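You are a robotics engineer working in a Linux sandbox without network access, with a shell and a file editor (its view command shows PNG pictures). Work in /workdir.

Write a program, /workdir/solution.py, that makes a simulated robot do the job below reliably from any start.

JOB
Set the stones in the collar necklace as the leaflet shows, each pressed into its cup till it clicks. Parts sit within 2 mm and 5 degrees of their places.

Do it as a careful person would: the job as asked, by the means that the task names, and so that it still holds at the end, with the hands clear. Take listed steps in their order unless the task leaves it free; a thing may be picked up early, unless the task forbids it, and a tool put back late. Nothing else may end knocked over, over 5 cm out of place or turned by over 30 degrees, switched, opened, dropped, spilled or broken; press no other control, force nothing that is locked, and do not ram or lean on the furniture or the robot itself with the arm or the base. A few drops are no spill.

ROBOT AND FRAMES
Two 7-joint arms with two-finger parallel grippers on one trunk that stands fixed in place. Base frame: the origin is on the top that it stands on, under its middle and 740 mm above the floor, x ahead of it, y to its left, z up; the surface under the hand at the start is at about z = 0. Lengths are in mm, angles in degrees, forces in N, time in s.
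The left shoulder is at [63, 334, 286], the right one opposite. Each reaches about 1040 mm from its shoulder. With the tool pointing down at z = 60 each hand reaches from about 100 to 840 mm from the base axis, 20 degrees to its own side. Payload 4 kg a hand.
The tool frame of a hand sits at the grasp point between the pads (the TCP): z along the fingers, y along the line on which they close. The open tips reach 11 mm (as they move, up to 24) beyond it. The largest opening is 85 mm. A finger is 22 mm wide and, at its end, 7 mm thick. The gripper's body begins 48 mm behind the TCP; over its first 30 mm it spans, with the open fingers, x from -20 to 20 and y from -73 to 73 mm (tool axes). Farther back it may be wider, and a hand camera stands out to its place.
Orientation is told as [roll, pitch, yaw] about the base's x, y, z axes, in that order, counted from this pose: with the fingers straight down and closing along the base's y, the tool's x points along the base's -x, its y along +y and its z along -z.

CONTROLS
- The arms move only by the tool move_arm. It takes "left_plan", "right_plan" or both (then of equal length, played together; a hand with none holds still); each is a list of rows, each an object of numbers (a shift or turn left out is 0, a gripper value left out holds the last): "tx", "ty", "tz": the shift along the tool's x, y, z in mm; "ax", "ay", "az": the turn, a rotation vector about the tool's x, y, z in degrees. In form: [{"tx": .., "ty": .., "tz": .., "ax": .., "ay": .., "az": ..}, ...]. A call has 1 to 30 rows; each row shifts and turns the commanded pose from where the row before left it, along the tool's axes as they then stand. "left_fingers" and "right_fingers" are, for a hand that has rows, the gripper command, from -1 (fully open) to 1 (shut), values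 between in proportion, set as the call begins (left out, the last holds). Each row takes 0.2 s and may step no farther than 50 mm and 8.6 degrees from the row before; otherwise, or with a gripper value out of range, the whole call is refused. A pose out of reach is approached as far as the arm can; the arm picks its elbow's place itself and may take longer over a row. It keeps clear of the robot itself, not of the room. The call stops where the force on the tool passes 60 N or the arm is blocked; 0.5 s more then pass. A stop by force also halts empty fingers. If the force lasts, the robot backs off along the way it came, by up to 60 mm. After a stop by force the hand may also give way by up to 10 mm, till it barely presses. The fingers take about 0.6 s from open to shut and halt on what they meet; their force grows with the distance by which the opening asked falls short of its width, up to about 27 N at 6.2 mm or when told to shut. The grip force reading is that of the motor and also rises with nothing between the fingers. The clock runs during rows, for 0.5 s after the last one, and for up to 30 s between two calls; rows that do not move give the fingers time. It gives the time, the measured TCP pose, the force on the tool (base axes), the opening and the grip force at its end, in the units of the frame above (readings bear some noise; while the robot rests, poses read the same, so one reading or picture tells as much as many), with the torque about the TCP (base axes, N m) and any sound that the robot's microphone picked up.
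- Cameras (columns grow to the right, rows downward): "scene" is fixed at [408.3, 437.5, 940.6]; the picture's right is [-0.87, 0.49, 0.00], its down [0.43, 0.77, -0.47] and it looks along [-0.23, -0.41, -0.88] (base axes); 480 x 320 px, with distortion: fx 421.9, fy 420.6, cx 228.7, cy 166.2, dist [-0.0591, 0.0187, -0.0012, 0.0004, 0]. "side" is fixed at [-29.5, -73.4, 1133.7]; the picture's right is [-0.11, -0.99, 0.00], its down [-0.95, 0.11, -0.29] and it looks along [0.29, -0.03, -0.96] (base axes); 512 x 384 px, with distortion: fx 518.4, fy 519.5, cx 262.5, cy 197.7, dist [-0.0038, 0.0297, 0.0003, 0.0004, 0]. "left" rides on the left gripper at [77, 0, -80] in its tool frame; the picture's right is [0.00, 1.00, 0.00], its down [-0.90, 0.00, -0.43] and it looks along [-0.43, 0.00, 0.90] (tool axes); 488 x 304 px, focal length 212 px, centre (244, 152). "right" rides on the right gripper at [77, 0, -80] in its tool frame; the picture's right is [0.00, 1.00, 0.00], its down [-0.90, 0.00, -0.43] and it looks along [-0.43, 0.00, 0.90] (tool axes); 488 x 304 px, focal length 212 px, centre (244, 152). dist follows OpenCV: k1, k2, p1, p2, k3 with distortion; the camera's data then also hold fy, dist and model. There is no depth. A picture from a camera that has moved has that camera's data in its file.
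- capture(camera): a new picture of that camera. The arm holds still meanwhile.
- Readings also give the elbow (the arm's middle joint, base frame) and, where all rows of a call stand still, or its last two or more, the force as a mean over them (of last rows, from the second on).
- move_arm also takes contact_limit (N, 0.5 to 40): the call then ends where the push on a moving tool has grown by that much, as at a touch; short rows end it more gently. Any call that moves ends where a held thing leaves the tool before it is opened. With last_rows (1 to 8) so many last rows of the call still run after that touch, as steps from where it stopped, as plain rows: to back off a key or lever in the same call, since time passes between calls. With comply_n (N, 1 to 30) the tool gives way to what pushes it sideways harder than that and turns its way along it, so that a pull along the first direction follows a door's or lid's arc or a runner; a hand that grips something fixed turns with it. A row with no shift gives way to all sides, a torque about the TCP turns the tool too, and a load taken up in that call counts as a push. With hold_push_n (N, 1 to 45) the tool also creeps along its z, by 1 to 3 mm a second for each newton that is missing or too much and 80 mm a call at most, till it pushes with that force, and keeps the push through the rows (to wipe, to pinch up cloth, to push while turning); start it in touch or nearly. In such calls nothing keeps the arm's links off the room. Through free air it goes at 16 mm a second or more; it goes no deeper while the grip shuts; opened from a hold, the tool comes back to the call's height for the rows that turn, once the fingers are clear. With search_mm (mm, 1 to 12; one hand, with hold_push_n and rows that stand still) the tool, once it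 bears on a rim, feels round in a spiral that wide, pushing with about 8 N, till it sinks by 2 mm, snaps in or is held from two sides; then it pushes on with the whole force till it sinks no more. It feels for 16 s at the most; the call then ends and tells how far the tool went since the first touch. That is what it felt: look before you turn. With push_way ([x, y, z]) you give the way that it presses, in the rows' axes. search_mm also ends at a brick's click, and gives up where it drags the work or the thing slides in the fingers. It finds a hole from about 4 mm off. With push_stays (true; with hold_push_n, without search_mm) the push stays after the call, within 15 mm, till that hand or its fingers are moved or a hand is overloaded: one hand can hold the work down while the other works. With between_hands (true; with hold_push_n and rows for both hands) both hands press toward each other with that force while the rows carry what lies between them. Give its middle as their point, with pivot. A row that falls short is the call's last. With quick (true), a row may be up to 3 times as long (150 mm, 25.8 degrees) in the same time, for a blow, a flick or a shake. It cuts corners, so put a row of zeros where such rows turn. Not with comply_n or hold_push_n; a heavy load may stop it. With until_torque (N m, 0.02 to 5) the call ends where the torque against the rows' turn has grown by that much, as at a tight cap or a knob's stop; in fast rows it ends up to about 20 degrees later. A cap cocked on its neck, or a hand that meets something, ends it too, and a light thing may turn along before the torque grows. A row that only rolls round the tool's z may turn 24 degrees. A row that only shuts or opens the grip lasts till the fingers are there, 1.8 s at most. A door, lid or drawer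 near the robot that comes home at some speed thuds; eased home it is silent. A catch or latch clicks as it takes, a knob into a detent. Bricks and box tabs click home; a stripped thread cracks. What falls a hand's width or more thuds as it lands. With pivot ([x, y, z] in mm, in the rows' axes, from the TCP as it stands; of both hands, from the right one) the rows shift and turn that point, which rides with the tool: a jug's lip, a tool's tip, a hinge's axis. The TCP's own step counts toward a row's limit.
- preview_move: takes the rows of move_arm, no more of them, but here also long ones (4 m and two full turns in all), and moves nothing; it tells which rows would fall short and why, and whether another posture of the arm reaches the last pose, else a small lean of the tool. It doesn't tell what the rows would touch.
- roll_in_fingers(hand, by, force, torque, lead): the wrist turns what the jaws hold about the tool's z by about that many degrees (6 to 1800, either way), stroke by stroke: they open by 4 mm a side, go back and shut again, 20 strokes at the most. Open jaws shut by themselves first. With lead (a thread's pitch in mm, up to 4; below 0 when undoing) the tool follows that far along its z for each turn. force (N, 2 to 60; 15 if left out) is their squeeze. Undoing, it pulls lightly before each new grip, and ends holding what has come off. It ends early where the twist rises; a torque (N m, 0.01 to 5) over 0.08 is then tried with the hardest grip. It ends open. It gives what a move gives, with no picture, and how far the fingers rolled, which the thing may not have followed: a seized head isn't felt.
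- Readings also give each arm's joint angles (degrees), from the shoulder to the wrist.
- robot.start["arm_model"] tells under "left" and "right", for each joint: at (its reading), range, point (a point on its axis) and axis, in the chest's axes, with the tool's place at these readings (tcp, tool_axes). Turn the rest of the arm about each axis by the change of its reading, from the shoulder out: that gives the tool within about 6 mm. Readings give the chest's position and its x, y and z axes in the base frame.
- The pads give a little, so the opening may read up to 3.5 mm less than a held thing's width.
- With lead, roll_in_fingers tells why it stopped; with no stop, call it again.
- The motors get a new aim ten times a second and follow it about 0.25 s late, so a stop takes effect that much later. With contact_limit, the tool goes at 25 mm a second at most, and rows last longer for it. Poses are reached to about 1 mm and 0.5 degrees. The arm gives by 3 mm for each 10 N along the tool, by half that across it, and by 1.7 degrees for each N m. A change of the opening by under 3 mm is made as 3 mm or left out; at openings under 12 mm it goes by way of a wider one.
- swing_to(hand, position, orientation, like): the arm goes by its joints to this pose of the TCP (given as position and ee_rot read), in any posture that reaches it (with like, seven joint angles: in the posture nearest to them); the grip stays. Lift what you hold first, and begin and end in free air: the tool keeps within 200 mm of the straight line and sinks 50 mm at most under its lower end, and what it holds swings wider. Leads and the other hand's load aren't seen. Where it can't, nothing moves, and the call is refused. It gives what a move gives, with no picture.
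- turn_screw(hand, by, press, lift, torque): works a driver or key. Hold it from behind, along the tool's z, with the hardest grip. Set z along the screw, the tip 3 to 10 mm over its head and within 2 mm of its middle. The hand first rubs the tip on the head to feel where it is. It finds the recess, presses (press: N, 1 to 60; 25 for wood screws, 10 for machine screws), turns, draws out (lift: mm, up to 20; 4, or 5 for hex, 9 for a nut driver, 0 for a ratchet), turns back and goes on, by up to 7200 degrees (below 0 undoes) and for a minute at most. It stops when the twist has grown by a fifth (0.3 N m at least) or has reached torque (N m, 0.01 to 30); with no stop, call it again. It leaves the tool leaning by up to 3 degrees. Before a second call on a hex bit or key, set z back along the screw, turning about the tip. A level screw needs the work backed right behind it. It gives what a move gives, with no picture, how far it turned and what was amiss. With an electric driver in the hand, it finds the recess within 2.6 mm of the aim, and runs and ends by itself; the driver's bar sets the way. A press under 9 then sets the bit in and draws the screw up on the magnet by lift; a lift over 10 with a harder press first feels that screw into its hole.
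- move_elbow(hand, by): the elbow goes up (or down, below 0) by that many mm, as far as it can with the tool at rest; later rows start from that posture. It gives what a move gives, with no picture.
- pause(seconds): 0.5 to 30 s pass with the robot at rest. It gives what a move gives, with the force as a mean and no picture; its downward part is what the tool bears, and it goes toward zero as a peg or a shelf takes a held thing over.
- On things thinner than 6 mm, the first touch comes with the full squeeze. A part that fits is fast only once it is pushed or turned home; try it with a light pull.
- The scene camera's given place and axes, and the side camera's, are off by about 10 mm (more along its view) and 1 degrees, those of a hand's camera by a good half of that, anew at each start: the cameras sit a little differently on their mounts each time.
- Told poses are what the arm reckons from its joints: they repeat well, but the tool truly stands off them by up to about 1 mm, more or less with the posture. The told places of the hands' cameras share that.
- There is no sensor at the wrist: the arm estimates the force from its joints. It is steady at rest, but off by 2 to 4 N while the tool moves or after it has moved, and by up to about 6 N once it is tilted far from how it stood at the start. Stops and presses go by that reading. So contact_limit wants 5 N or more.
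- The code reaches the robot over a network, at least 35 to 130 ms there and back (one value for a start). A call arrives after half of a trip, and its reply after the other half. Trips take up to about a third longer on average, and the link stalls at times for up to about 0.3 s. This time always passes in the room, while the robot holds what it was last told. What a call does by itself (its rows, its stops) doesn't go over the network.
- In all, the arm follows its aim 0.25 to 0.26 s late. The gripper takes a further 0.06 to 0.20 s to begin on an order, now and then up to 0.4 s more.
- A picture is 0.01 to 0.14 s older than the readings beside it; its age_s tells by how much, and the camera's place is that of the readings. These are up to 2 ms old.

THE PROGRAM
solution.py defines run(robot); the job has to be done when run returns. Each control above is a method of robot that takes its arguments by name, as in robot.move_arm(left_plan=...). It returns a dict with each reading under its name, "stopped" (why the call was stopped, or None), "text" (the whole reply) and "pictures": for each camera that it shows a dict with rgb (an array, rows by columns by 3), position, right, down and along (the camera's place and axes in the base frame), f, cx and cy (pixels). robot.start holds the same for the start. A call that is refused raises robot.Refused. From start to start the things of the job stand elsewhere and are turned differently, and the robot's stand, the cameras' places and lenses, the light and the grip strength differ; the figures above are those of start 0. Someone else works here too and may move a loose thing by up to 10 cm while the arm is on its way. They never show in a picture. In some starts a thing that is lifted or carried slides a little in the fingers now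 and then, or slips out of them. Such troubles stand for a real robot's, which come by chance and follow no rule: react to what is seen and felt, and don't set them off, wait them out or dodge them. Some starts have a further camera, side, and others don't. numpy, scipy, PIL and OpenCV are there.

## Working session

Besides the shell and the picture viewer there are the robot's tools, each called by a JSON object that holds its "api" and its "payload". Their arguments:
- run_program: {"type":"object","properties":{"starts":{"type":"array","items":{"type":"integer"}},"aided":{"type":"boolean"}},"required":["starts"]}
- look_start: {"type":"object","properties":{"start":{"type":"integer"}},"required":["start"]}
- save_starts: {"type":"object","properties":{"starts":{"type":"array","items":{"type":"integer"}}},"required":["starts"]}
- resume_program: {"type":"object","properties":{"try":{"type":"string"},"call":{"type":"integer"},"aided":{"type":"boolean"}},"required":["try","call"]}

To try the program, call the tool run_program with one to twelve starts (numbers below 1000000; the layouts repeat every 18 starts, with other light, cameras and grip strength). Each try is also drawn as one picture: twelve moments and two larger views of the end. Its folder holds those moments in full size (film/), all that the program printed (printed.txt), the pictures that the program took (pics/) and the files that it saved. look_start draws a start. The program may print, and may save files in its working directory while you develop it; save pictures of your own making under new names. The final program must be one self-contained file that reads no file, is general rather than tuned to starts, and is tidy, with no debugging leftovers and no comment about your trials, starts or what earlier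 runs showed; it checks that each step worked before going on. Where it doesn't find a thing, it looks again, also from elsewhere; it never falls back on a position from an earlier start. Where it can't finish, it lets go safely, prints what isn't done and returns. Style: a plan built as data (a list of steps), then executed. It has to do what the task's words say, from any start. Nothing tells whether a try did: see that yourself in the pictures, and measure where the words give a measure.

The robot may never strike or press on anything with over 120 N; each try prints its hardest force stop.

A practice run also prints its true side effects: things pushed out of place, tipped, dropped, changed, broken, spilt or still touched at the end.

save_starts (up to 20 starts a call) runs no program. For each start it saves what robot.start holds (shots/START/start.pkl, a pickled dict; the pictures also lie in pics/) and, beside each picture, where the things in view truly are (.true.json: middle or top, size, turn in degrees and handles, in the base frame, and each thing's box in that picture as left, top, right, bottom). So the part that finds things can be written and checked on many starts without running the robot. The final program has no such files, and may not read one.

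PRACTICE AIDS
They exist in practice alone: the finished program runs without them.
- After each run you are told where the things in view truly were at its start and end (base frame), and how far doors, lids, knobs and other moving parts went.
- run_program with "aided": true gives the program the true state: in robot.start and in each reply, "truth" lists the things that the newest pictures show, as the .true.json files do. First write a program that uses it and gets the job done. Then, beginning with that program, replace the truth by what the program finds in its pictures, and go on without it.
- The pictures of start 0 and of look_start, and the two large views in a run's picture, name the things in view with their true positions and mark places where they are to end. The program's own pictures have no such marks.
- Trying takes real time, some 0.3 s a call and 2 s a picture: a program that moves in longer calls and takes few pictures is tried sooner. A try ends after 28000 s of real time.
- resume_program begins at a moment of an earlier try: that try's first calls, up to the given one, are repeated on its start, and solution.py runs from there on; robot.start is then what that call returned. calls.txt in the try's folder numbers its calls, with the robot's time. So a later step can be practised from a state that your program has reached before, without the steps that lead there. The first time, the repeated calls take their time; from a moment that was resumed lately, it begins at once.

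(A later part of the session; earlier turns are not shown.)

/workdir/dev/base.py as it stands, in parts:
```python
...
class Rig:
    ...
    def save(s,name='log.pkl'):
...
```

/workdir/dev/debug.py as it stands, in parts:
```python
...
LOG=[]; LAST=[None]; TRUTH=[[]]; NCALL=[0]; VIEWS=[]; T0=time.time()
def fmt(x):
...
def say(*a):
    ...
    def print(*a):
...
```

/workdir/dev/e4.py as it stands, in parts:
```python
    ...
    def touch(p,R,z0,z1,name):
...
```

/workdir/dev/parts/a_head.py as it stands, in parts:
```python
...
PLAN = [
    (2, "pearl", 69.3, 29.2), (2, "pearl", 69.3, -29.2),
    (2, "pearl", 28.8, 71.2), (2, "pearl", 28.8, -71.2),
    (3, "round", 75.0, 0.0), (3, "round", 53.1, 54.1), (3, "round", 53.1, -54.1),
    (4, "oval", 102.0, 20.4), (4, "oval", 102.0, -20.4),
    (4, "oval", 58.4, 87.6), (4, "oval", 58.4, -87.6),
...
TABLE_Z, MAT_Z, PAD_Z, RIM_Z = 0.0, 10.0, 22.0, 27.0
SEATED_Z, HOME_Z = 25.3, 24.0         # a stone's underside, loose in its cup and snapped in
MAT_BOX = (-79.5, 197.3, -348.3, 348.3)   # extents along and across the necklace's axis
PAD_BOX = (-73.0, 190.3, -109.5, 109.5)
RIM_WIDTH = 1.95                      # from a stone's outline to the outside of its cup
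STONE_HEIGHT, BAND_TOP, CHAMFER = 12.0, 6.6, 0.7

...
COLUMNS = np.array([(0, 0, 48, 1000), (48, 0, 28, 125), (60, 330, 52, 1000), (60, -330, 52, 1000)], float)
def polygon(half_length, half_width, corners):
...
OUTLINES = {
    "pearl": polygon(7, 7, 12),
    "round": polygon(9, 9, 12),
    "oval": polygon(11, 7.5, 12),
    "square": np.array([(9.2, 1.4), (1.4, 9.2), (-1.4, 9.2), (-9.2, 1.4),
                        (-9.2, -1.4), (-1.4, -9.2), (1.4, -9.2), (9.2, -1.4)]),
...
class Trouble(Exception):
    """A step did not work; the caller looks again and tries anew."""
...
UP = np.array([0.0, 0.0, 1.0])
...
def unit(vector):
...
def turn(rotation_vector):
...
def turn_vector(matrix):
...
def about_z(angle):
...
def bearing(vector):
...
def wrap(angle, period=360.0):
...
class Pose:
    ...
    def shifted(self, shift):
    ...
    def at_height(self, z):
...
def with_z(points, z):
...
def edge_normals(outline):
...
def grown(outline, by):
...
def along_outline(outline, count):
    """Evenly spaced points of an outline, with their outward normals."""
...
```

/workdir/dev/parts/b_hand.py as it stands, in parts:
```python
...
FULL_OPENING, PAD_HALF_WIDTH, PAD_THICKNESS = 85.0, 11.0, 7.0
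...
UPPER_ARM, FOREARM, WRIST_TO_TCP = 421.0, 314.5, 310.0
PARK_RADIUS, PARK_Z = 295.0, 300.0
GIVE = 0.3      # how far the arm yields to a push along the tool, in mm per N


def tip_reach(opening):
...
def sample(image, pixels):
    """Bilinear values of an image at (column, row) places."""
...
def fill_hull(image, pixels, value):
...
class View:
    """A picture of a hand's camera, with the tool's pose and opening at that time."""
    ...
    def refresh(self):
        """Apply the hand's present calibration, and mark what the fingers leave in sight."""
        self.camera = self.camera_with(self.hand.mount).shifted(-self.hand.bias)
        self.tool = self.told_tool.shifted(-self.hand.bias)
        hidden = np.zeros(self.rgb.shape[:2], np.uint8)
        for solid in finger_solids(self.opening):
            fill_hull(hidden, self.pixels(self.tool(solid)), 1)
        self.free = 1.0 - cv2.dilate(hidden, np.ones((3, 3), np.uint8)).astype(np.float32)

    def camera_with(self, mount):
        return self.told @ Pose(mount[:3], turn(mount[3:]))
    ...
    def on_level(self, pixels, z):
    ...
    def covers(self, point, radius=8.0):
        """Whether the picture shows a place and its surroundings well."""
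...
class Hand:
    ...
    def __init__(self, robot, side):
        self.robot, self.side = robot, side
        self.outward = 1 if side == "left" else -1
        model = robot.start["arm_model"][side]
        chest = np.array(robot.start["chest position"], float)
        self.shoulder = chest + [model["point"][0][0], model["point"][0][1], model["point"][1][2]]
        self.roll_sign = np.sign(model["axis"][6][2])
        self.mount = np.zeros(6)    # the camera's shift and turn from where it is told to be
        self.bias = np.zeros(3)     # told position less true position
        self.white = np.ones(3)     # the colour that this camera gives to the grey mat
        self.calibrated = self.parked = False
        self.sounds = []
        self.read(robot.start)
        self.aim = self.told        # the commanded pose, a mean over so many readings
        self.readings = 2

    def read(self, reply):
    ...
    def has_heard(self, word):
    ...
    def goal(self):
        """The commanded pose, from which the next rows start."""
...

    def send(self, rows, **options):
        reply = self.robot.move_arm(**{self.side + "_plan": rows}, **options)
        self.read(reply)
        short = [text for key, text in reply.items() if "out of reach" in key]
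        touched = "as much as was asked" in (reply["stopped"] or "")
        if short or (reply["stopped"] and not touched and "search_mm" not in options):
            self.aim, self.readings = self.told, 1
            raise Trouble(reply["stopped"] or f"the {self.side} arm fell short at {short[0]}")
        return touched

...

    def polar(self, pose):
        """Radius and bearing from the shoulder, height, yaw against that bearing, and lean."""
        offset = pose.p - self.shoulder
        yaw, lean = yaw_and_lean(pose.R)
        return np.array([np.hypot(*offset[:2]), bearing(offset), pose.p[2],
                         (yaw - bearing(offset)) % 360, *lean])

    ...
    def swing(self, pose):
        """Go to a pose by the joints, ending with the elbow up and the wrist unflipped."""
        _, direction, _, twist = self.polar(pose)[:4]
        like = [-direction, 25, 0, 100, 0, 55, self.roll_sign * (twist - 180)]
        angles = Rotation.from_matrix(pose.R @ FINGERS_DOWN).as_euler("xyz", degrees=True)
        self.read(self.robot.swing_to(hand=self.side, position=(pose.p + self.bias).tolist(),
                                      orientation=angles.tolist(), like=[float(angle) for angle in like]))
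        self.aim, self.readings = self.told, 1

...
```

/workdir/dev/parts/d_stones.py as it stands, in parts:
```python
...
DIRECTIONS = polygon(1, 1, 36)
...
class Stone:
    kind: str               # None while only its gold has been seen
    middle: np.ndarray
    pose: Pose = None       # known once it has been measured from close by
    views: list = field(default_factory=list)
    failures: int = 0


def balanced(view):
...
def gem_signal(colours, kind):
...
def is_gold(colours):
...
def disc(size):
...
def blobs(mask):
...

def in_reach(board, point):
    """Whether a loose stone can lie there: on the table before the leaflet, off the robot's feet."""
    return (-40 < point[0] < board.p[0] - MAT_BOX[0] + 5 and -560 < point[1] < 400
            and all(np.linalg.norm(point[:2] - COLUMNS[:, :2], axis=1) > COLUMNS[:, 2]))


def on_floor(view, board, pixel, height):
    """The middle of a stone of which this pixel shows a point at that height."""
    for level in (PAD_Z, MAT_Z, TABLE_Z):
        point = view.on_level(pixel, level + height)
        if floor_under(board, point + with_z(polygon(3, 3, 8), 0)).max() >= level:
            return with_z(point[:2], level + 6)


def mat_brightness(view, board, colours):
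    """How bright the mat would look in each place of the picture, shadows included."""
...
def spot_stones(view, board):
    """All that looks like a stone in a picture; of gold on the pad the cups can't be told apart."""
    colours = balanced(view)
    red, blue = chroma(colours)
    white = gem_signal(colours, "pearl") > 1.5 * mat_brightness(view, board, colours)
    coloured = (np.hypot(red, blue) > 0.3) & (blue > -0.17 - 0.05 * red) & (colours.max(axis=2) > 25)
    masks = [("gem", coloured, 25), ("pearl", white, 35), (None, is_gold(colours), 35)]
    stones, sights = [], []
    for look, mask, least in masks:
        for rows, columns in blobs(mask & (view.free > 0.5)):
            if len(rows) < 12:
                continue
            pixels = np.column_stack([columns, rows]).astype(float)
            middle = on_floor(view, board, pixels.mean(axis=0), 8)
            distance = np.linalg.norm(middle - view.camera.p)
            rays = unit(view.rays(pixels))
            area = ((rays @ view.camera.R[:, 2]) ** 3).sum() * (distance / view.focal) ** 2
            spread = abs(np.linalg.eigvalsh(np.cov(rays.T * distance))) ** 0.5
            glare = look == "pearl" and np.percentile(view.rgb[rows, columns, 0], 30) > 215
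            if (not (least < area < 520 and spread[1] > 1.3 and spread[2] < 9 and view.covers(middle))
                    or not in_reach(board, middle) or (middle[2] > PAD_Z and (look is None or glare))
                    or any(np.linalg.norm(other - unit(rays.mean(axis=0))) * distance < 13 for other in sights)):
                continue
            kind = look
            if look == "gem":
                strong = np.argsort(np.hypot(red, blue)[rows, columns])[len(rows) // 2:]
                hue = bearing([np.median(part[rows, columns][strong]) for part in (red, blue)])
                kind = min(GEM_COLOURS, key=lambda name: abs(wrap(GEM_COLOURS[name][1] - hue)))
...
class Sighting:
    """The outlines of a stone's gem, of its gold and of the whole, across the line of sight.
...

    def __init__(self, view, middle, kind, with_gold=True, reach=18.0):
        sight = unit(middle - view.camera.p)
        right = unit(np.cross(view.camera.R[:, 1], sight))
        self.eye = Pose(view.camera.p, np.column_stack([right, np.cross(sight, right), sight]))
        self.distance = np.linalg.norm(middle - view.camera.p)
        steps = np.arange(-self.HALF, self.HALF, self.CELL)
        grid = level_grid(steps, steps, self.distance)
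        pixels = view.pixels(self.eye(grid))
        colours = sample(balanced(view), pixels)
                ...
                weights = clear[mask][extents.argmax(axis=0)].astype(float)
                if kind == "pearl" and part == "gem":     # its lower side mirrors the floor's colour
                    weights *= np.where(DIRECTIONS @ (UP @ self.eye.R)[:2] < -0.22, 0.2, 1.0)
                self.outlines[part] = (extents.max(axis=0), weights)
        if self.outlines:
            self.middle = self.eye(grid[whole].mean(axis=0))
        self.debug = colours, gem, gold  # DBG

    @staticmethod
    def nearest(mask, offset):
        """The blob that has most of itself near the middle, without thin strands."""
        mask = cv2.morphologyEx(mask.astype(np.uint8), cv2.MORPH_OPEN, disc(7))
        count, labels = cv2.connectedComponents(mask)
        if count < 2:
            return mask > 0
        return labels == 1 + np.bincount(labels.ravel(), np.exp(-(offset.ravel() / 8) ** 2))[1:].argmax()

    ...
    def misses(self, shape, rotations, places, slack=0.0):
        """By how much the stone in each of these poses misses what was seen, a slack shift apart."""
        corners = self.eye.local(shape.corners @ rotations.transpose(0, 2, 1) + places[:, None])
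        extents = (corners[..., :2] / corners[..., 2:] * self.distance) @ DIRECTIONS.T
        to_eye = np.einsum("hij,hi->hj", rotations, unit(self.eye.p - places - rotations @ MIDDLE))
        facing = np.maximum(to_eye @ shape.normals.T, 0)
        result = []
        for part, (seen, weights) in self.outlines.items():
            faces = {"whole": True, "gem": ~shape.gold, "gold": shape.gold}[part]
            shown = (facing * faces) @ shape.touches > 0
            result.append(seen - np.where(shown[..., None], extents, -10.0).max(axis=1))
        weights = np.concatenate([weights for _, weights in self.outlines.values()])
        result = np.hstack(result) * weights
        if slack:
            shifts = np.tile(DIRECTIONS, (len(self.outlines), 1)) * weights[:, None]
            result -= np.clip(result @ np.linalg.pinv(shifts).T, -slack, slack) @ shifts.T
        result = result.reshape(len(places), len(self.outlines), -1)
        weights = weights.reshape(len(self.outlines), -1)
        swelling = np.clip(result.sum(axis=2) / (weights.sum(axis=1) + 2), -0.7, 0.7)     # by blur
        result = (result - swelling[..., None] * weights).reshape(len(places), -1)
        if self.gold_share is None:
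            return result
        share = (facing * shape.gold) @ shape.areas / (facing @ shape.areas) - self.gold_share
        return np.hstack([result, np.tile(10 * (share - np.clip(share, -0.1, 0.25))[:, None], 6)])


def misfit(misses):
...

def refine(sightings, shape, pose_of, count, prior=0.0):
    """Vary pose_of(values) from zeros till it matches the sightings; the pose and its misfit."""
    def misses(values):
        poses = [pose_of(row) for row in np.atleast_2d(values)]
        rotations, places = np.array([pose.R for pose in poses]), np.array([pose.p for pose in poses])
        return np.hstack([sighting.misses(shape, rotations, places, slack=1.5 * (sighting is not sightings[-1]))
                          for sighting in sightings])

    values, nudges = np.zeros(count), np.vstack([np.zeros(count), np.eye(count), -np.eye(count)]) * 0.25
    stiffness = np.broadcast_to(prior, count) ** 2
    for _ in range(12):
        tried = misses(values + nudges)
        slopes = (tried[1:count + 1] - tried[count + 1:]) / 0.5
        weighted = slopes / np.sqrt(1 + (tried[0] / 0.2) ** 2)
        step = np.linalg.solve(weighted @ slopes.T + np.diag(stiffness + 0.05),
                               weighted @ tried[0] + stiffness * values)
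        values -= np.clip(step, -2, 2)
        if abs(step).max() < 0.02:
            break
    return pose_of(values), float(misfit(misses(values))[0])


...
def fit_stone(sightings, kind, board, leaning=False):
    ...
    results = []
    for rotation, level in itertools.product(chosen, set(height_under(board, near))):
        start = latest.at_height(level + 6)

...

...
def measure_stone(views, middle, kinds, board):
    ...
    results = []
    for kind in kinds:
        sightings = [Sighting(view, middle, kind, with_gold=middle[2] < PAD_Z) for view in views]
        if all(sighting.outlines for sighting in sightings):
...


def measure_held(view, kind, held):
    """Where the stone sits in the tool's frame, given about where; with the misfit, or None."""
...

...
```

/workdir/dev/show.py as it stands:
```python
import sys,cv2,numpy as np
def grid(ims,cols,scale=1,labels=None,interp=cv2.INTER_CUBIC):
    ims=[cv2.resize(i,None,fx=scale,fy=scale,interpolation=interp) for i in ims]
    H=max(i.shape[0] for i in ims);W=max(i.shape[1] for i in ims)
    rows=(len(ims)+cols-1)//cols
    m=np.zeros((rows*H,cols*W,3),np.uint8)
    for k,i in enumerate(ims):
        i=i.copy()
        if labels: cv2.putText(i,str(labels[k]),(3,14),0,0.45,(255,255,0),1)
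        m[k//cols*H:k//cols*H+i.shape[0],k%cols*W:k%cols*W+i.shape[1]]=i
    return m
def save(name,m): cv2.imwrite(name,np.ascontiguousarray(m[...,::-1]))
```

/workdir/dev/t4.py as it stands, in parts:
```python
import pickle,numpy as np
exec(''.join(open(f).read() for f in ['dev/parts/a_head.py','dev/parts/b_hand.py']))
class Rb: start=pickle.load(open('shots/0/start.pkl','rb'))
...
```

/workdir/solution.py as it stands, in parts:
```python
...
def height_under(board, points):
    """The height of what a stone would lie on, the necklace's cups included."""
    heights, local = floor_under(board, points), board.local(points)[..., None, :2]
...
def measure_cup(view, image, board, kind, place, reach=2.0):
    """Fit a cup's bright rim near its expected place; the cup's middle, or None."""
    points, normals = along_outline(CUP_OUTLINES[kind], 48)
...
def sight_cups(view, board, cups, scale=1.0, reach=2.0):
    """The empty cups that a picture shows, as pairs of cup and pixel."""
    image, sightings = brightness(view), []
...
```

```bash
cd /workdir/runs; grep -B8 -A6 "was blocked" 013_start0/dbg.txt | cut -c1-220; grep -B6 -A4 "fell short at" 013_start6/dbg.txt | cut -c1-220;  grep -B12 -A3 "no way to take" 013_start13/dbg.txt | cut -c1-220; grep -B12 -A3 "measured well" 013_start*/dbg.txt -h| cut -c1-200
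```

```text
#444   took [1.20 0.52 0.23] gap 14.80 14.76 held [-8.13 0.00 27.1] pitch 10.00 10.00 (80.80 67.50 9.20 42.00 -3.20 62.60 -32.70)
#447   hover cup [1.27 2.18 0.22] held ([0.50 0.00 0.09] -0.76 0.09) true ([-5.97 0.06 21.5] 0) [-7.63 0.00 21.3]
#449   seat True [0.10 -0.15 0.12] [-0.80 -0.30 0.20] ()
#453   top [0.02 -0.39 -0.10] [-1.20 -1.20 1.40] 0.00
#455   press -0.50 ()
#456   top [0.08 -0.10 -0.20] [-0.20 0.50 0.70] 0.00
#458   press -1.40 (snap)
#458 CUP oval [58.4 87.6 27.0]
#460 PRINT step 4, oval: stopped in row 13 (left hand): the arm was blocked (arm near the robot's body); the commanded pose is now the measured one; trying again
#462    preview (row 1 (row 1: the arm would meet the robot's body; short by 8.0 mm and 2.0 degrees; no clear posture reaches the last pose from here; it does with the tool turned by [-15.0, 0.0, 0.0] degrees about the b
#465   fit oval 1 (oval [182.5 -377.0 15.2] 0.00 -55.37 0.04) T:oval [183.0, -377.0, 16.0] y-145.0 t0
#465   plan set ((l 5.10 0 216) (l 5.70 0 195) (l 8.10 -10 274) (l 8.90 -20 316) (l 9.00 0 316)) 5
#466    preview (row 2, 3, 4, 5, 6, 7, 8 (row 2: the arm would meet the robot's body; short by 6.0 mm and 4.0 degrees; another posture of the arm reaches the last pose))
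#467    preview (row 2, 3, 4, 5 (row 2: the arm would meet the robot's body; short by 14.0 mm and 5.0 degrees; another posture of the arm reaches the last pose))
#470   fit oval 2 (oval [181.9 -377.3 15.2] 0.00 -54.15 0.05) T:oval [183.0, -377.0, 16.0] y-145.0 t0
#179   plan set ((l 4.30 -10 244) (l 4.70 -10 274) (l 4.70 -10 304) (l 5.50 -20 274) (l 5.50 -20 244) (l 5.70 -20 304)) 7
#180    preview (row 9, 10, 11, 12, 13, 14, 23, 24 (row 9: the arm would meet the robot's body; short by 6.0 mm and 7.0 degrees; another posture of the arm reaches the last pose))
#181    preview (row 9, 10, 11, 12, 13, 14, 15, 16, 17, 18, 19, 20, 21 (row 9: the arm would meet the robot's body; short by 3.0 mm and 5.0 degrees; another posture of the arm reaches the last pose))
#182    preview (row 17, 18, 19 (row 17: the arm would meet the robot's body; short by 24.0 mm and 7.0 degrees; another posture of the arm reaches the last pose))
#185   fit round 2 (round [152.1 -302.2 5.20] 0.00 -2.76 0.07) T:roun [153.0, -302.0, 6.0] y-62.0 t0
#185   plan set ((l 3.70 -10 274) (l 4.00 -10 244) (l 4.10 -10 304) (l 4.40 -20 274) (l 5.10 -20 304) (l 5.10 -20 244)) 7
#186 PRINT step 3, round: the left arm fell short at row 3 (row 3: the arm would meet the robot's body; short by 4.0 mm and 2.0 degrees); trying again
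#190   fit round 1 (round [232.7 -429.1 15.2] 0.00 1.74 0.02) T:roun [233.0, -429.0, 16.0] y-31.0 t0
#190   plan set ((l 4.80 20 184) (l 5.10 20 154) (r 5.60 -20 137) (r 5.60 -20 226) (r 5.70 -20 167) (r 5.80 -20 196)) 10
#193   fit round 2 (round [232.6 -429.3 15.2] 0.00 2.28 0.03) T:roun [233.0, -429.0, 16.0] y-31.0 t0
#193   plan set ((l 4.20 20 184) (l 5.00 20 154) (r 5.60 -20 137) (r 5.60 -20 227) (r 5.70 -20 167) (r 5.80 -20 197)) 10
#30   searched [424.0 -218.0 10.0] 83 10
#33   searched [80.0 -190.0 10.0] 68 10
#36   searched [426.7 283.3 10.0] 65 10
#39   searched [413.3 -336.7 10.0] 43 15
#39 CUP pearl [69.3 29.2 27.0]
#42   fit pearl 1 (pearl [194.4 64.6 5.20] 0.00 16.70 0.06) T:pear [194.0, 64.0, 6.0] y-176.0 t0
#42   plan set ((r 4.00 0 290) (r 4.00 0 110) (l 4.10 0 66) (l 4.30 -10 245) (r 4.50 -10 110) (l 4.60 10 65)) 11
#42 switch to right
#57 calibrated right [-1.45 -0.07 4.02 0.15 -0.18 0.22] [0.00 0.00 -0.23] [402.1 -119.4 0.00] 179.53 0.50
#60   fit pearl 2 (pearl [194.4 64.0 5.20] 0.00 -73.93 0.05) T:pear [194.0, 64.0, 6.0] y-176.0 t0
#60   plan set () 0
#60   plan shift () 0
#60 PRINT step 2, pearl: there is no way to take the pearl stone; trying again
#64   fit pearl 1 (pearl [156.4 121.5 5.20] 0.00 29.26 0.08) T:pear [157.0, 121.0, 6.0] y-129.0 t0
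#64   plan set ((r 2.80 0 266) (r 2.80 0 296) (r 2.90 0 236) (r 3.00 0 206) (r 3.10 0 176) (r 3.30 0 146)) 20
#67   fit pearl 2 (pearl [156.8 120.9 5.20] 0.00 -151.21 0.07) T:pear [157.0, 121.0, 6.0] y-129.0 t0
#282   top [0.17 0.56 -0.30] [0.30 -0.30 1.40] 0.00
#284   press -0.30 ()
#284 PRINT step 3, round: the stone didn't snap in; trying again
#288   fit round 1 (round [298.8 -173.4 27.2] 0.00 -73.95 0.10) T:roun [300.0, -174.0, 31.0] y167.0 t0
#288   plan set ((l 4.40 10 186) (l 4.50 -10 186) (l 4.90 -10 156) (l 5.40 -20 186) (r 5.50 -10 88) (r 5.60 -10 268)) 16
#291   fit round 2 (round [298.5 -172.2 27.2] 0.00 -73.97 0.07) T:roun [300.0, -174.0, 31.0] y167.0 t0
#291   plan set ((l 3.60 0 155) (l 3.90 10 186) (l 4.40 -10 186) (l 4.70 -10 156) (l 4.70 -10 216) (r 5.20 0 237)) 20
#294   fit round 2 (round [299.4 -171.7 27.2] 0.00 76.98 0.07) T:roun [300.0, -174.0, 31.0] y167.0 t0
#294   plan set ((l 4.90 -10 67) (l 4.90 10 247)) 2
#297   fit round 2 (round [300.2 -174.0 30.5] 0.00 -44.33 0.29) T:roun [300.0, -174.0, 31.0] y167.0 t0
#297   plan set ((l 2.60 0 185) (l 2.70 0 215) (l 2.90 0 65) (l 3.70 0 155) (r 3.70 0 268) (r 3.70 0 88)) 20
#300   fit round 2 (round [299.3 -172.8 30.5] 0.00 135.01 0.07) T:roun [300.0, -174.0, 31.0] y167.0 t0
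#300 PRINT step 3, round: the stone can't be measured well; trying again
#304   fit round 1 (round [299.3 -173.4 30.5] 0.00 45.61 0.09) T:roun [300.0, -174.0, 31.0] y167.0 t0
#304   plan set ((l 2.20 0 185) (l 2.30 0 215) (l 3.10 0 245) (l 3.30 0 155) (l 3.40 10 215) (l 3.40 -10 185)) 20
#307   fit round 2 (round [299.2 -173.3 30.5] 0.00 -133.55 0.06) T:roun [300.0, -174.0, 31.0] y167.0 t0
```

```bash
cd /workdir/dev; cp -r parts parts_013; python - <<'E'
import re
def sub(f,a,b,n=1):
    s=open(f).read(); assert s.count(a)>=1,(f,a); 
    if n==1: assert s.count(a)==1,(f,a,s.count(a))
    open(f,'w').write(s.replace(a,b))
f='parts/a_head.py'
sub(f,'''STONE_HEIGHT, BAND_TOP, CHAMFER''','''NECK_RING = (-2.5, 60.5)              # its middle along the axis, and its radius
STONE_HEIGHT, BAND_TOP, CHAMFER''')
f='parts/b_hand.py'
sub(f,'''GIVE = 0.3      # how far the arm yields to a push along the tool, in mm per N
''','')
s=open(f).read()
a=s.index('    def send(self'); b=s.index('    def polar(self')
s=s[:a]+'''    def command(self, control, **arguments):
        """Call a control that moves the arm; tell whether it ended at an expected touch."""
        try:
            reply = getattr(self.robot, control)(**arguments)
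        except self.robot.Refused as refusal:
            raise Trouble(str(refusal)) from refusal
        self.read(reply)
        short = [text for key, text in reply.items() if "out of reach" in key]
        touched = "as much as was asked" in (reply["stopped"] or "")
        if short or (reply["stopped"] and not touched):
            self.aim, self.readings = self.told, 1
            raise Trouble(reply["stopped"] or f"the {self.side} arm fell short at {short[0]}")
        return touched

    def move(self, *poses, step=45.0, opening=None, contact=None, pushing=False):
        """Go through the poses.  With a contact limit, tell whether the tool touched something."""
        rows = self.rows(poses, step)
        options = {} if contact is None else {"contact_limit": contact}
        if opening is not None:
            options[self.side + "_fingers"] = float(1 - 2 * min(opening / FULL_OPENING, 1))
        for first in range(0, len(rows), 30):
            part, before = rows[first:first + 30], self.aim
            touched = self.command("move_arm", **{self.side + "_plan": [row for row, _ in part]}, **options)
            self.aim = part[-1][1]
            if touched:
                way = unit(self.aim.p - before.p)
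                self.aim, self.readings = self.aim.shifted(way * ((self.told.p - self.aim.p) @ way)), 2
                return True
        LOG.append((NCALL[0], self.side, (self.told.p - self.aim.p).round(2), np.round(turn_vector(self.told.R @ self.aim.R.T), 2), len(rows), self.readings))  # DBG
        if contact is None and not pushing and len(rows) > 1:
            self.readings = min(self.readings + 1, 6)
            self.aim = self.aim.shifted((self.told.p - self.aim.p) / self.readings)
        return False

    def grip(self, opening):
        self.move(self.goal, opening=opening)

    def probe(self, pose):
        """Come down on a pose from above with about 8 N; how far over it the tool comes to rest."""
        self.move(self.goal.at_height(pose.p[2] + 5), *(pose.shifted(z * UP) for z in (5, 3, 1, -1, -4)),
                  pushing=True)
        return self.pose.p[2] - pose.p[2]

    def press(self, pose, unloaded):
        """Push harder step by step till something snaps, aiming aside so that the push stays plumb."""
        for force in PRESS_FORCES:
            if self.has_heard("snap"):
                return
            felt, lead = self.force - unloaded, self.goal.p - pose.p
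            lead = (lead + SIDEWAYS_GIVE * felt * [1, 1, 0]) * np.clip(force / max(felt[2], 1.0), 0.8, 2.5)
            self.move(pose.shifted(np.clip(lead, -36, 12)), pushing=True)
            say('   press', lead, self.pose.p - pose.p, self.force - unloaded, self.sounds)  # DBG

'''+s[b:]
s=s.replace('''PARK_RADIUS, PARK_Z = 295.0, 300.0
''','''PARK_RADIUS, PARK_Z = 295.0, 300.0
PRESS_FORCES = (18, 26, 32, 38, 44, 49)
SIDEWAYS_GIVE = 0.4     # how far the arm yields to a sideways push, in mm per N
''')
s=s.replace('''        self.read(self.robot.swing_to(hand=self.side, position=(pose.p + self.bias).tolist(),
                                      orientation=angles.tolist(), like=[float(angle) for angle in like]))
''','''        self.command("swing_to", hand=self.side, position=(pose.p + self.bias).tolist(),
                     orientation=angles.tolist(), like=[float(angle) for angle in like])
''')
s=s.replace("self.calibrated = self.parked = False","self.parked = False")
open(f,'w').write(s)
E
cat > parts/c_necklace.py <<'E'
# ------------------------------------------------------------------------------------------------
# Seeing the necklace
# ------------------------------------------------------------------------------------------------

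CUP_OUTLINES = {kind: grown(outline, RIM_WIDTH) for kind, outline in OUTLINES.items()}


@dataclass(eq=False)
class Cup:
    step: int
    kind: str
    place: np.ndarray       # in the necklace's frame, at the height of the rim
    filled: bool = False


def necklace_pose(x, y, yaw):
    """The necklace's frame: on the table under the middle of the neck ring, x toward the pendant."""
    return Pose(np.array([x, y, 0.0]), about_z(yaw))


def outside_box(points, box):
    """How far points lie outside a rectangle; below 0 inside it."""
    return np.maximum(np.maximum(box[0] - points[..., 0], points[..., 0] - box[1]),
                      np.maximum(box[2] - points[..., 1], points[..., 1] - box[3]))


def level_grid(xs, ys, z):
    return with_z(np.stack(np.meshgrid(xs, ys, indexing="ij"), axis=-1), z)


def wire_points(cups):
    """Points along the neck ring and along the links that join it and the cups."""
    ring = polygon(NECK_RING[1], NECK_RING[1], 72) + (NECK_RING[0], 0)
    places = [cup.place[:2] for cup in cups]
    links = [(a, b) for a, b in itertools.combinations(places, 2) if np.linalg.norm(a - b) < 43]
    links += [(place, 0.75 * place) for place in places if np.linalg.norm(place) < 80]
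    return np.vstack([ring] + [np.linspace(a, b, 8) for a, b in links])


class Board:
    """Mat and pad, and on them the necklace, which slides a little between its pins."""

    def __init__(self, necklace, cups):
        self.frame = self.necklace = necklace
        self.cups, self.wires = cups, wire_points(cups)

    def in_reach(self, point):
        """Whether a loose stone can lie there: on the table before the leaflet, off the robot's feet."""
        return (-40 < point[0] < self.frame.p[0] - MAT_BOX[0] + 5 and -560 < point[1] < 400
                and all(np.linalg.norm(point[:2] - COLUMNS[:, :2], axis=1) > COLUMNS[:, 2]))

    def floor_under(self, points):
        local = self.frame.local(points)
        return np.select([outside_box(local, PAD_BOX) < 0, outside_box(local, MAT_BOX) < 0],
                         [PAD_Z, MAT_Z], TABLE_Z)

    def height_under(self, points):
        """The height of what a stone would lie on, the necklace's cups included."""
        heights, local = self.floor_under(points), self.necklace.local(points)[..., None, :2]
        for cup in self.cups:
            outline = OUTLINES[cup.kind]
            beyond = ((local - outline - cup.place[:2]) * edge_normals(outline)).sum(axis=-1).max(axis=-1)
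            heights = np.select([beyond < 0.6, beyond < RIM_WIDTH], [SEATED_Z, RIM_Z], heights)
        return heights

    def mat_colour(self, views):
        grid = self.frame(level_grid(np.arange(-60, 180, 6), np.r_[-330:-130:6, 130:330:6], MAT_Z))
        seen = [(view, view.pixels(grid)) for view in views]
        colour = np.median(np.vstack([sample(view.rgb, pixels)[sample(view.free, pixels) > 0.99]
                                      for view, pixels in seen]), axis=0)
        return colour / colour[1]

    def mask(self, view):
        """Mark in a view what lies beside the set stones, and what beside the whole necklace."""
        def cover(image, outline, top):
            prism = np.vstack([with_z(outline, PAD_Z), with_z(outline, top)])
            fill_hull(image, view.pixels(self.necklace(prism)), 0)

        view.beside_stones = view.free.copy()
        for cup in self.cups:
            if cup.filled:
                cover(view.beside_stones, grown(OUTLINES[cup.kind], 1.5) + cup.place[:2], HOME_Z + STONE_HEIGHT)
        view.beside_necklace = view.beside_stones.copy()
        for cup in self.cups:
            cover(view.beside_necklace, grown(CUP_OUTLINES[cup.kind], 1.0) + cup.place[:2], RIM_Z)
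        for point in self.wires:
            cover(view.beside_necklace, point + polygon(3.3, 3.3, 6), RIM_Z - 1)

    def follow(self, view):
        """Bring the necklace's pose up to date by the empty cups in a picture; where each was seen."""
        cups = [cup for cup in self.cups if not cup.filled and view.covers(self.necklace(cup.place), 1)]
        if not cups:
            return {}
        necklace = slide_onto_rims(view, self.necklace, cups)
        seen = {cup: view.on_level(pixel, RIM_Z) for cup, pixel in sight_cups(view, necklace, cups)}
        if seen:
            places, found = np.array([cup.place for cup in seen]), self.necklace.local(list(seen.values()))
            arms = places - places.mean(axis=0)
            spin = about_z(np.degrees(np.cross(arms, found - places)[:, 2].sum() / ((arms ** 2).sum() + 60 ** 2)))
            self.necklace = self.necklace @ Pose(found.mean(axis=0) - spin @ places.mean(axis=0), spin)
        return seen


def brightness(view):
    return cv2.GaussianBlur(view.rgb.astype(np.float32) @ np.float32([0.7, 0.3, 0]), (0, 0), 0.5)


def match_necklace(view, cups, around, reach, yaws, scales=(1.0,)):
    """Slide the pattern of the cups over the rectified picture; the best score, pose and scale."""
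    cell, corner = 2.0, np.array([10.0, -100.0])
    pattern = np.zeros((86 * 4, 101 * 4), np.uint8)
    for cup in cups:
        fill_hull(pattern, ((CUP_OUTLINES[cup.kind] + cup.place[:2] - corner) / cell * 4 + 1.5)[:, ::-1], 255)
    pattern = cv2.resize(pattern, (101, 86), interpolation=cv2.INTER_AREA).astype(np.float32)
    pattern = cv2.GaussianBlur(pattern, (0, 0), 0.8)
    image = np.sqrt(brightness(view))
    image = np.where(view.free > 0.5, image, np.percentile(image, 10)).astype(np.float32)
    centre = corner + np.array(pattern.shape) * cell / 2
    xs, ys = (np.arange(-reach, size * cell + reach, cell) for size in pattern.shape)
    best = (-1.0, None, 1.0)
    for yaw, scale in itertools.product(yaws, scales):
        frame = Pose(with_z(around[:2], 0), about_z(yaw))
        grid = level_grid((xs + corner[0] - centre[0]) * scale, (ys + corner[1] - centre[1]) * scale, RIM_Z)
        flat = cv2.GaussianBlur(sample(image, view.pixels(frame(grid))), (0, 0), 0.6)
        _, score, _, (column, row) = cv2.minMaxLoc(cv2.matchTemplate(flat, pattern, cv2.TM_CCOEFF_NORMED))
        if score > best[0]:
            origin = frame(with_z((np.array([xs[row], ys[column]]) - centre) * scale, 0))
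            best = (score, necklace_pose(origin[0], origin[1], yaw), scale)
    return best


def slide_onto_rims(view, necklace, cups):
    """The necklace's pose, shifted so that the outlines of these cups are bright inside and dark outside."""
    image, score = np.log(brightness(view) + 10), 0.0
    shifts = level_grid(np.arange(-7, 8), np.arange(-7, 8), 0).reshape(-1, 1, 3)
    for cup in cups:
        points, normals = along_outline(CUP_OUTLINES[cup.kind], 36)
        inner, outer = (view.pixels(necklace(with_z(points + side * normals, 0) + cup.place + shifts))
                        for side in (-1.0, 1.2))
        fall = np.clip(sample(image, inner) - sample(image, outer), -0.6, 0.6)
        score += (fall * sample(view.free, inner) * sample(view.free, outer)).sum(axis=1)
    return necklace.shifted(necklace.R @ shifts[score.argmax(), 0])


def measure_cup(view, image, necklace, kind, place, reach):
    """Fit a cup's bright rim near its expected place; the cup's middle, or None."""
    points, normals = along_outline(CUP_OUTLINES[kind], 48)
    design = np.column_stack([normals, np.ones(len(normals))])
    fit = np.zeros(3)       # shift along and across, and swelling by glare
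    for span in (reach, 1.3, 1.0):
        offsets = np.arange(-span - 0.4, span + 0.41, 0.1)
        line = (points + place[:2] + fit[:2])[:, None] + normals[:, None] * (offsets + fit[2])[:, None]
        pixels = view.pixels(necklace(with_z(line, RIM_Z)))
        profile = sample(image, pixels)
        fall = profile[:, :-8] - profile[:, 8:]
        peak = fall.argmax(axis=1)
        seen = (sample(view.free, pixels).min(axis=1) > 0.5) & (fall.max(axis=1) > 4)
        seen &= (peak > 0) & (peak < fall.shape[1] - 1)
        if seen.mean() < 0.6:
            return None
        found, weights = offsets[4:-4][peak], seen.astype(float)
        for _ in range(8):
            change = np.linalg.lstsq(design * weights[:, None], found * weights, rcond=None)[0]
            misses = found - design @ change
            weights = seen / np.sqrt(1 + (misses / 0.25) ** 2)
        fit += change
    if (seen & (abs(misses) < 0.5)).mean() < 0.62 or abs(fit[2]) > 0.8:
        return None
    return necklace(place + [fit[0], fit[1], 0])


def sight_cups(view, necklace, cups, scale=1.0, reach=2.0):
    """The empty cups that a picture shows, as pairs of cup and pixel."""
    image, sightings = brightness(view), []
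    for cup in cups:
        middle = measure_cup(view, image, necklace, cup.kind, cup.place * [scale, scale, 1], reach)
        if middle is not None:
            sightings.append((cup, view.pixels(middle)))
    return sightings


def adjust(sighted, necklace):
    """The camera's mount and the necklace's pose that best explain the cups in several pictures."""
    def misses(values):
        pose, parts = necklace_pose(*values[6:9]), [values[:6] / [6, 6, 10, 1, 1, 1]]
        for (view, sightings), error in zip(sighted, values[9:].reshape(-1, 6)):
            camera = view.camera_with(values[:6]).shifted(-view.hand.bias) @ Pose(error[:3], turn(error[3:]))
            pixels = view.pixels(pose([cup.place for cup, _ in sightings]), camera)
            parts += [(pixels - [pixel for _, pixel in sightings]).ravel() / 0.15,
                      error / [0.25, 0.25, 0.25, 0.04, 0.04, 0.04]]
        return np.concatenate(parts)

    start = np.concatenate([sighted[0][0].hand.mount, necklace.p[:2], [bearing(necklace.R[:, 0])],
                            np.zeros(6 * len(sighted))])
    result = least_squares(misses, start, loss="soft_l1", f_scale=2.0, max_nfev=40)
    return result.x[:6], necklace_pose(*result.x[6:9]), float(np.median(abs(result.fun)))


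E
python - <<'E'
def sub(f,a,b,n=1):
    s=open(f).read(); assert s.count(a)>=1,(f,a); 
    if n==1: assert s.count(a)==1,(f,a,s.count(a))
    open(f,'w').write(s.replace(a,b))
f='parts/b_hand.py'
sub(f,'''        self.free = 1.0 - cv2.dilate(hidden, np.ones((3, 3), np.uint8)).astype(np.float32)
''','''        self.free = 1.0 - cv2.dilate(hidden, np.ones((3, 3), np.uint8)).astype(np.float32)
        self.beside_stones = self.beside_necklace = self.free
''')
f='parts/d_stones.py'
s=open(f).read()
a=s.index('def in_reach(board'); b=s.index('def on_floor(')
s=s[:a]+s[b:]
s=s[:s.index('def measure_held(')]
s=s.replace('floor_under(board, ','board.floor_under(').replace('height_under(board, ','board.height_under(').replace('in_reach(board, ','board.in_reach(')
open(f,'w').write(s)
sub(f,'''    failures: int = 0
''','''    misfit: float = 0.0
    failures: int = 0
''')
sub(f,'''    """All that looks like a stone in a picture; of gold on the pad the cups can't be told apart."""''','''    """All that looks like a loose stone in a picture."""''')
sub(f,'''    masks = [("gem", coloured, 25), ("pearl", white, 35), (None, is_gold(colours), 35)]
''','''    gold = cv2.morphologyEx(is_gold(colours) * view.beside_necklace, cv2.MORPH_OPEN, disc(4)) > 0.5
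    masks = [("gem", coloured, 25), ("pearl", white, 35), (None, gold, 35)]
''')
sub(f,"blobs(mask & (view.free > 0.5))","blobs(mask & (view.beside_stones > 0.5))")
sub(f,'''            glare = look == "pearl" and np.percentile(view.rgb[rows, columns, 0], 30) > 215
''','''            glare = (look == "pearl" and np.percentile(view.rgb[rows, columns, 0], 30) > 215
                     and view.beside_necklace[rows, columns].mean() < 0.5)
''')
sub(f,"or not board.in_reach(middle) or (middle[2] > PAD_Z and (look is None or glare))","or glare or not board.in_reach(middle)")
s=open(f).read()
a=s.index('    def __init__(self, view, middle, kind, with_gold'); b=s.index('    @staticmethod')
s=s[:a]+'''    def __init__(self, view, middle, kind):
        sight = unit(middle - view.camera.p)
        right = unit(np.cross(view.camera.R[:, 1], sight))
        self.eye = Pose(view.camera.p, np.column_stack([right, np.cross(sight, right), sight]))
        self.distance = np.linalg.norm(middle - view.camera.p)
        steps = np.arange(-self.HALF, self.HALF, self.CELL)
        grid = level_grid(steps, steps, self.distance)
        pixels = view.pixels(self.eye(grid))
        colours = sample(balanced(view), pixels)
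        offset = np.linalg.norm(grid[..., :2], axis=-1)
        for_gem, for_gold = ((sample(mask, pixels) > 0.5) & (offset < 18)
                             for mask in (view.beside_stones, view.beside_necklace))
        signal = gem_signal(colours, kind) * for_gem
        strong = np.percentile(signal[offset < 8], 80)
        gem = np.zeros_like(for_gem)
        if strong > (60 if kind == "pearl" else 12):
            gem = self.nearest(signal > strong * {"pearl": 0.6, "hexagon": 0.2}.get(kind, 0.4), offset)
        gold = is_gold(colours) & for_gold
        whole = self.nearest(cv2.morphologyEx((gem | gold).astype(np.uint8), cv2.MORPH_CLOSE, disc(13)), offset)
        gem, gold = gem & whole, gold & whole & ~gem
        self.gold_share = gold.sum() / max(gold.sum() + gem.sum(), 1)
        parts = [("gem", gem, for_gem)] * int(self.gold_share < 0.75)
        parts += [("gold", gold, for_gold), ("whole", whole, for_gold)] * int(self.gold_share > 0.3)
        self.on_necklace = (for_gem & ~for_gold)[offset < 9].mean() > 0.2
        self.outlines = {}
        for part, mask, shown in parts:
            if mask.sum() * self.CELL ** 2 > 20:
                extents = grid[mask][:, :2] @ DIRECTIONS.T
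                weights = cv2.erode(shown.astype(np.uint8), disc(5))[mask][extents.argmax(axis=0)].astype(float)
                if kind == "pearl" and part == "gem":     # its lower side mirrors the floor's colour
                    weights *= np.where(DIRECTIONS @ (UP @ self.eye.R)[:2] < -0.22, 0.2, 1.0)
                self.outlines[part] = (extents.max(axis=0), weights)
        if self.outlines:
            self.middle = self.eye(grid[whole].mean(axis=0))
        self.debug = colours, gem, gold  # DBG

'''+s[b:]
open(f,'w').write(s)
sub(f,'''        if self.gold_share is None:
            return result
        share = (facing * shape.gold) @ shape.areas / (facing @ shape.areas) - self.gold_share
        return np.hstack([result, np.tile(10 * (share - np.clip(share, -0.1, 0.25))[:, None], 6)])
''','''        share = (facing * shape.gold) @ shape.areas / (facing @ shape.areas) - self.gold_share
        share -= np.clip(share, -0.1, 0.6 if self.on_necklace else 0.25)
        return np.hstack([result, np.tile(10 * share[:, None], 6)])
''')
sub(f,"Sighting(view, middle, kind, with_gold=middle[2] < PAD_Z)","Sighting(view, middle, kind)")
sub(f,'''def refine(sightings, shape, pose_of, count, prior=0.0):''','''def refine(sightings, shape, pose_of, count):''')
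sub(f,'''    stiffness = np.broadcast_to(prior, count) ** 2
''','')
sub(f,'''        step = np.linalg.solve(weighted @ slopes.T + np.diag(stiffness + 0.05),
                               weighted @ tried[0] + stiffness * values)
''','''        step = np.linalg.solve(weighted @ slopes.T + 0.05 * np.eye(count), weighted @ tried[0])
''')
E
cat > data.py <<'E'
import pickle,glob,sys,numpy as np,cv2,re
sys.path.insert(0,'/workdir/dev')
from show import *
np.set_printoptions(suppress=True,linewidth=200,precision=2)
for f in sorted(glob.glob('/workdir/dev/parts/[a-z]_*.py')): exec(compile(open(f).read(),f,'exec'))
exec(open('/workdir/dev/debug.py').read())
class FakeHand:
    def __init__(s,mount,bias): s.mount,s.bias=mount,bias
def cups_at(run):
    L=[(int(l.split()[0][1:])) for l in open(f'/workdir/runs/{run}/dbg.txt') if ' CUP ' in l]
    return lambda tag:sum(t<tag for t in L)-1
def new_cups(n=0): return [Cup(st,k,np.array([u,v,RIM_Z]),i<n) for i,(st,k,u,v) in enumerate(PLAN)]
def load(run,keep=None):
    d=pickle.load(open(f'/workdir/runs/{run}/log.pkl','rb')); out=[]; which=cups_at(run)
    for e in d['log']:
        if e['side'] not in d['hands'] or (keep and not keep(e)): continue
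        m,b,bp,bR,*w=d['hands'][e['side']]
        if e['pic']['rgb'].ndim<3: e['pic']['rgb']=cv2.imdecode(e['pic']['rgb'],1)
        h=FakeHand(m,b); h.white=w[0] if w else None; h.told=Pose(*e['told']); h.opening=e['opening']
        v=View(h,e['pic']); v.tag=e['tag']; v.truth=e['truth']; v.run=run; v.side=e['side']; v.e=e; out.append(v)
        v.board=Board(Pose(bp,bR),new_cups(max(0,which(v.tag))))
        if e.get('necklace'):
            v.board.necklace=Pose(*e['necklace'])
            for c,fl in zip(v.board.cups,e['filled']): c.filled=fl
    return out
E
cat > t1.py <<'E'
from data import *
import time
for s in map(int,sys.argv[1:]):
    r=f'013_start{s}'; neck=None; miss=0; n=0; which=cups_at(r); fp=[]; t0=time.time()
    for v in load(r,lambda e:e['tag']>15):
        if neck is not None: v.board.necklace=neck
        seen=v.board.follow(v); neck=v.board.necklace
        if 'held' in v.e:
            n+=1; cup=v.board.cups[which(v.tag)]
            if cup not in seen: miss+=1; print('  miss',v.tag,cup.kind,len(seen),v.covers(neck(cup.place),1))
        else:
            v.board.mask(v)
            for st in spot_stones(v,v.board):
                if st.middle[2]>PAD_Z:
                    T=[t for t in (v.truth or []) if 'stone' in t['name'] and t['centre'][2]!=30 and np.linalg.norm(t['centre']-st.middle)<12]
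                    fp.append((v.tag,st.kind,fmt(v.board.necklace.local(st.middle)[:2]),bool(T)))
    print(s,n,miss,v.board.frame.local(neck([95,0,0])),wrap(bearing(neck.R[:,0])-bearing(v.board.frame.R[:,0])),time.time()-t0)
    print('   true',sum(x[3] for x in fp),'false',[x[:3] for x in fp if not x[3]])
E
python t1.py 3 7 0 1 > t1a.txt & python t1.py 4 6 9 13 > t1b.txt; wait; cat t1a.txt t1b.txt | cut -c1-900
```

```text
3 52 0 [95.66 -4.71  0.  ] 0.9695857291170284 7.143093109130859
   true 8 false [(188, 'pearl', '[28.7 -68.8]')]
7 67 0 [97.26  4.22  0.  ] 0.6995883460930372 7.9034199714660645
   true 14 false []
  miss 886 hexagon 0 True
0 86 1 [93.8   3.91  0.  ] 0.1640789321096463 9.908315181732178
   true 19 false []
1 48 0 [97.25 -3.6   0.  ] -0.32601004278799905 5.352208375930786
   true 0 false []
4 46 0 [98.73 -3.47  0.  ] -0.5595081673559434 6.056788682937622
   true 2 false []
6 119 0 [100.15  -0.4    0.  ] -1.0325312340766004 12.488551139831543
   true 26 false []
9 55 0 [98.78 -4.86  0.  ] -0.9066848366183251 7.551045656204224
   true 7 false []
13 16 0 [93.49 -0.81  0.  ] -0.21829385507351162 19.253885984420776
   true 26 false []
```

```bash
cd /workdir/dev; python - <<'E'
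from data import *
ims=[]
for r,t in (('013_start0',886),('013_start3',188)):
    v=load(r,lambda e:e['tag']==t)[0]; ims.append(v.rgb); print([x for x in v.truth if 'pearl' in x['name']][:4])
save('a.png',grid(ims,2,1.6))
E
```

```text
[{'name': 'pearl stone', 'centre': [325.0, -193.0, 30.0], 'size': [14.0, 14.0, 12.0], 'yaw': -95.0, 'tilt': 0, 'foot_top_z': [24.0, 36.0]}, {'name': 'pearl stone', 'centre': [284.0, -93.0, 30.0], 'size': [14.0, 14.0, 12.0], 'yaw': 35.0, 'tilt': 0, 'foot_top_z': [24.0, 36.0]}, {'name': 'pearl stone', 'centre': [324.0, -50.0, 30.0], 'size': [14.0, 14.0, 12.0], 'yaw': 146.0, 'tilt': 0, 'foot_top_z': [24.0, 36.0]}, {'name': 'pearl stone', 'centre': [284.0, -151.0, 30.0], 'size': [14.0, 14.0, 12.0], 'yaw': 78.0, 'tilt': 0, 'foot_top_z': [24.0, 36.0]}]
[{'name': 'pearl stone', 'centre': [234.0, 262.0, 6.0], 'size': [14.0, 14.0, 12.0], 'yaw': 155.0, 'tilt': 0, 'foot_top_z': [0.0, 12.0]}, {'name': 'pearl stone', 'centre': [171.0, 210.0, 6.0], 'size': [14.0, 14.0, 12.0], 'yaw': 91.0, 'tilt': 0, 'foot_top_z': [0.0, 12.0]}, {'name': 'pearl stone', 'centre': [334.0, -149.0, 30.0], 'size': [14.0, 14.0, 12.0], 'yaw': -177.0, 'tilt': 0, 'foot_top_z': [24.0, 36.0]}, {'name': 'pearl stone', 'centre': [259.0, 219.0, 16.0], 'size': [14.0, 14.0, 12.0], 'yaw': 171.0, 'tilt': 0, 'foot_top_z': [10.0, 22.0]}]
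```

View /workdir/dev/a.png

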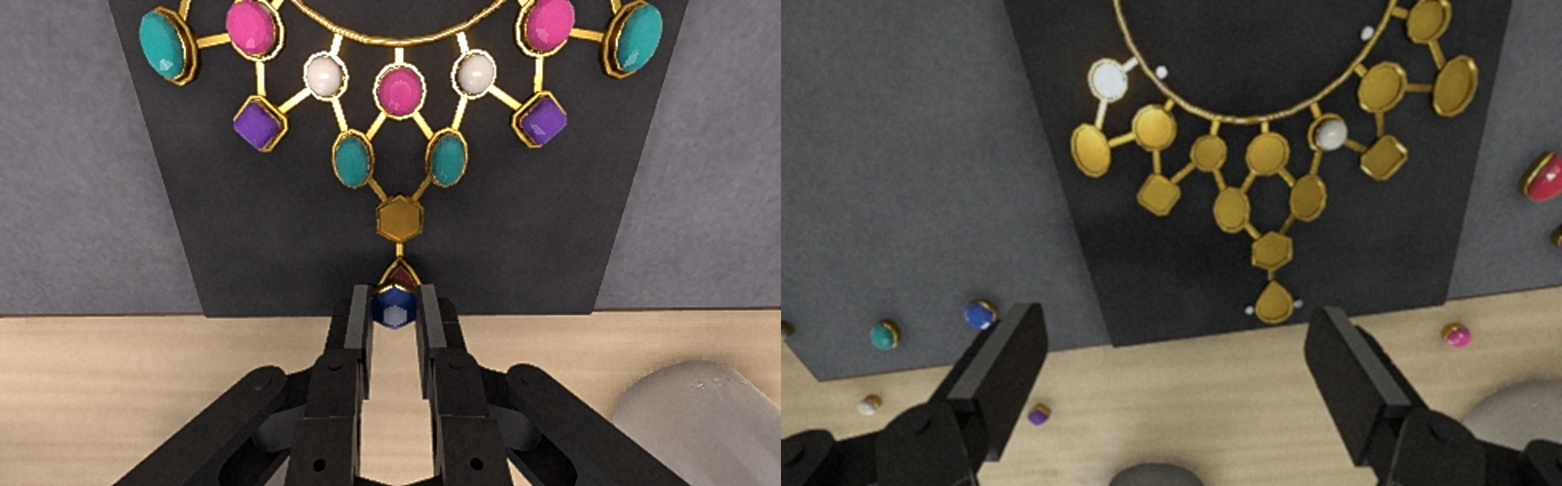

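```bash
cd /workdir/dev; cat > t2.py <<'E'
from data import *
for s in map(int,sys.argv[1:]):
    r=f'013_start{s}'; P=[];G=[]
    for v in load(r,lambda e:'held' not in e):
        if v.hand.white is None or not v.truth: continue
        col=balanced(v); white=gem_signal(col,'pearl')>1.5*mat_brightness(v,v.board,col)
        for rows,cols in blobs(white&(v.free>0.5)):
            if len(rows)<25: continue
            m=on_floor(v,v.board,np.array([cols.mean(),rows.mean()]),8)
            if not v.covers(m) or m[2]<PAD_Z: continue
            a=len(rows)*(np.linalg.norm(m-v.camera.p)/v.focal)**2
            if not 35<a<600: continue
            x=v.rgb[rows,cols,0]; q=(np.percentile(x,30),np.percentile(x,30)/np.percentile(x,90))
            (P if any('pearl' in t['name'] and np.linalg.norm((t['centre']-m)[:2])<9 for t in v.truth) else G).append(q)
    P,G=np.array(P),np.array(G)
    print(s,len(P),np.percentile(P,[50,90,100],axis=0).T.ravel(),len(G),np.percentile(G,[0,10,50],axis=0).T.ravel() if len(G) else '')
E
python t2.py 3 7 0 1 > t1a.txt & python t2.py 4 6 9 13 > t1b.txt; wait; cat t1a.txt t1b.txt | cut -c1-900
```

```text
3 16 [157.5  185.   203.     0.87   0.89   0.91] 11 [205.   217.   237.     0.97   0.97   0.98]
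7 76 [180.5  231.5  253.     0.86   0.91   0.99] 11 [144.1  176.   209.5    0.86   0.9    0.95]
0 90 [218.5 254.  255.    0.9   1.    1. ] 12 [225.   226.   251.5    0.97   0.97   0.99]
1 4 [177.5  186.7  190.     0.87   0.91   0.92] 4 [231.   233.1  246.5    0.97   0.97   0.99]
4 29 [251.   253.   254.     0.98   0.99   1.  ] 10 [194.   224.6  254.     0.79   0.96   1.  ]
6 89 [186.9  234.52 254.     0.85   0.93   1.  ] 7 [255. 255. 255.   1.   1.   1.]
9 48 [245.5  254.   255.     0.96   1.     1.  ] 31 [244.   255.   255.     0.98   1.     1.  ]
13 89 [193.   221.1  255.     0.88   0.91   1.  ] 21 [149.   246.   255.     0.73   0.98   1.  ]
```

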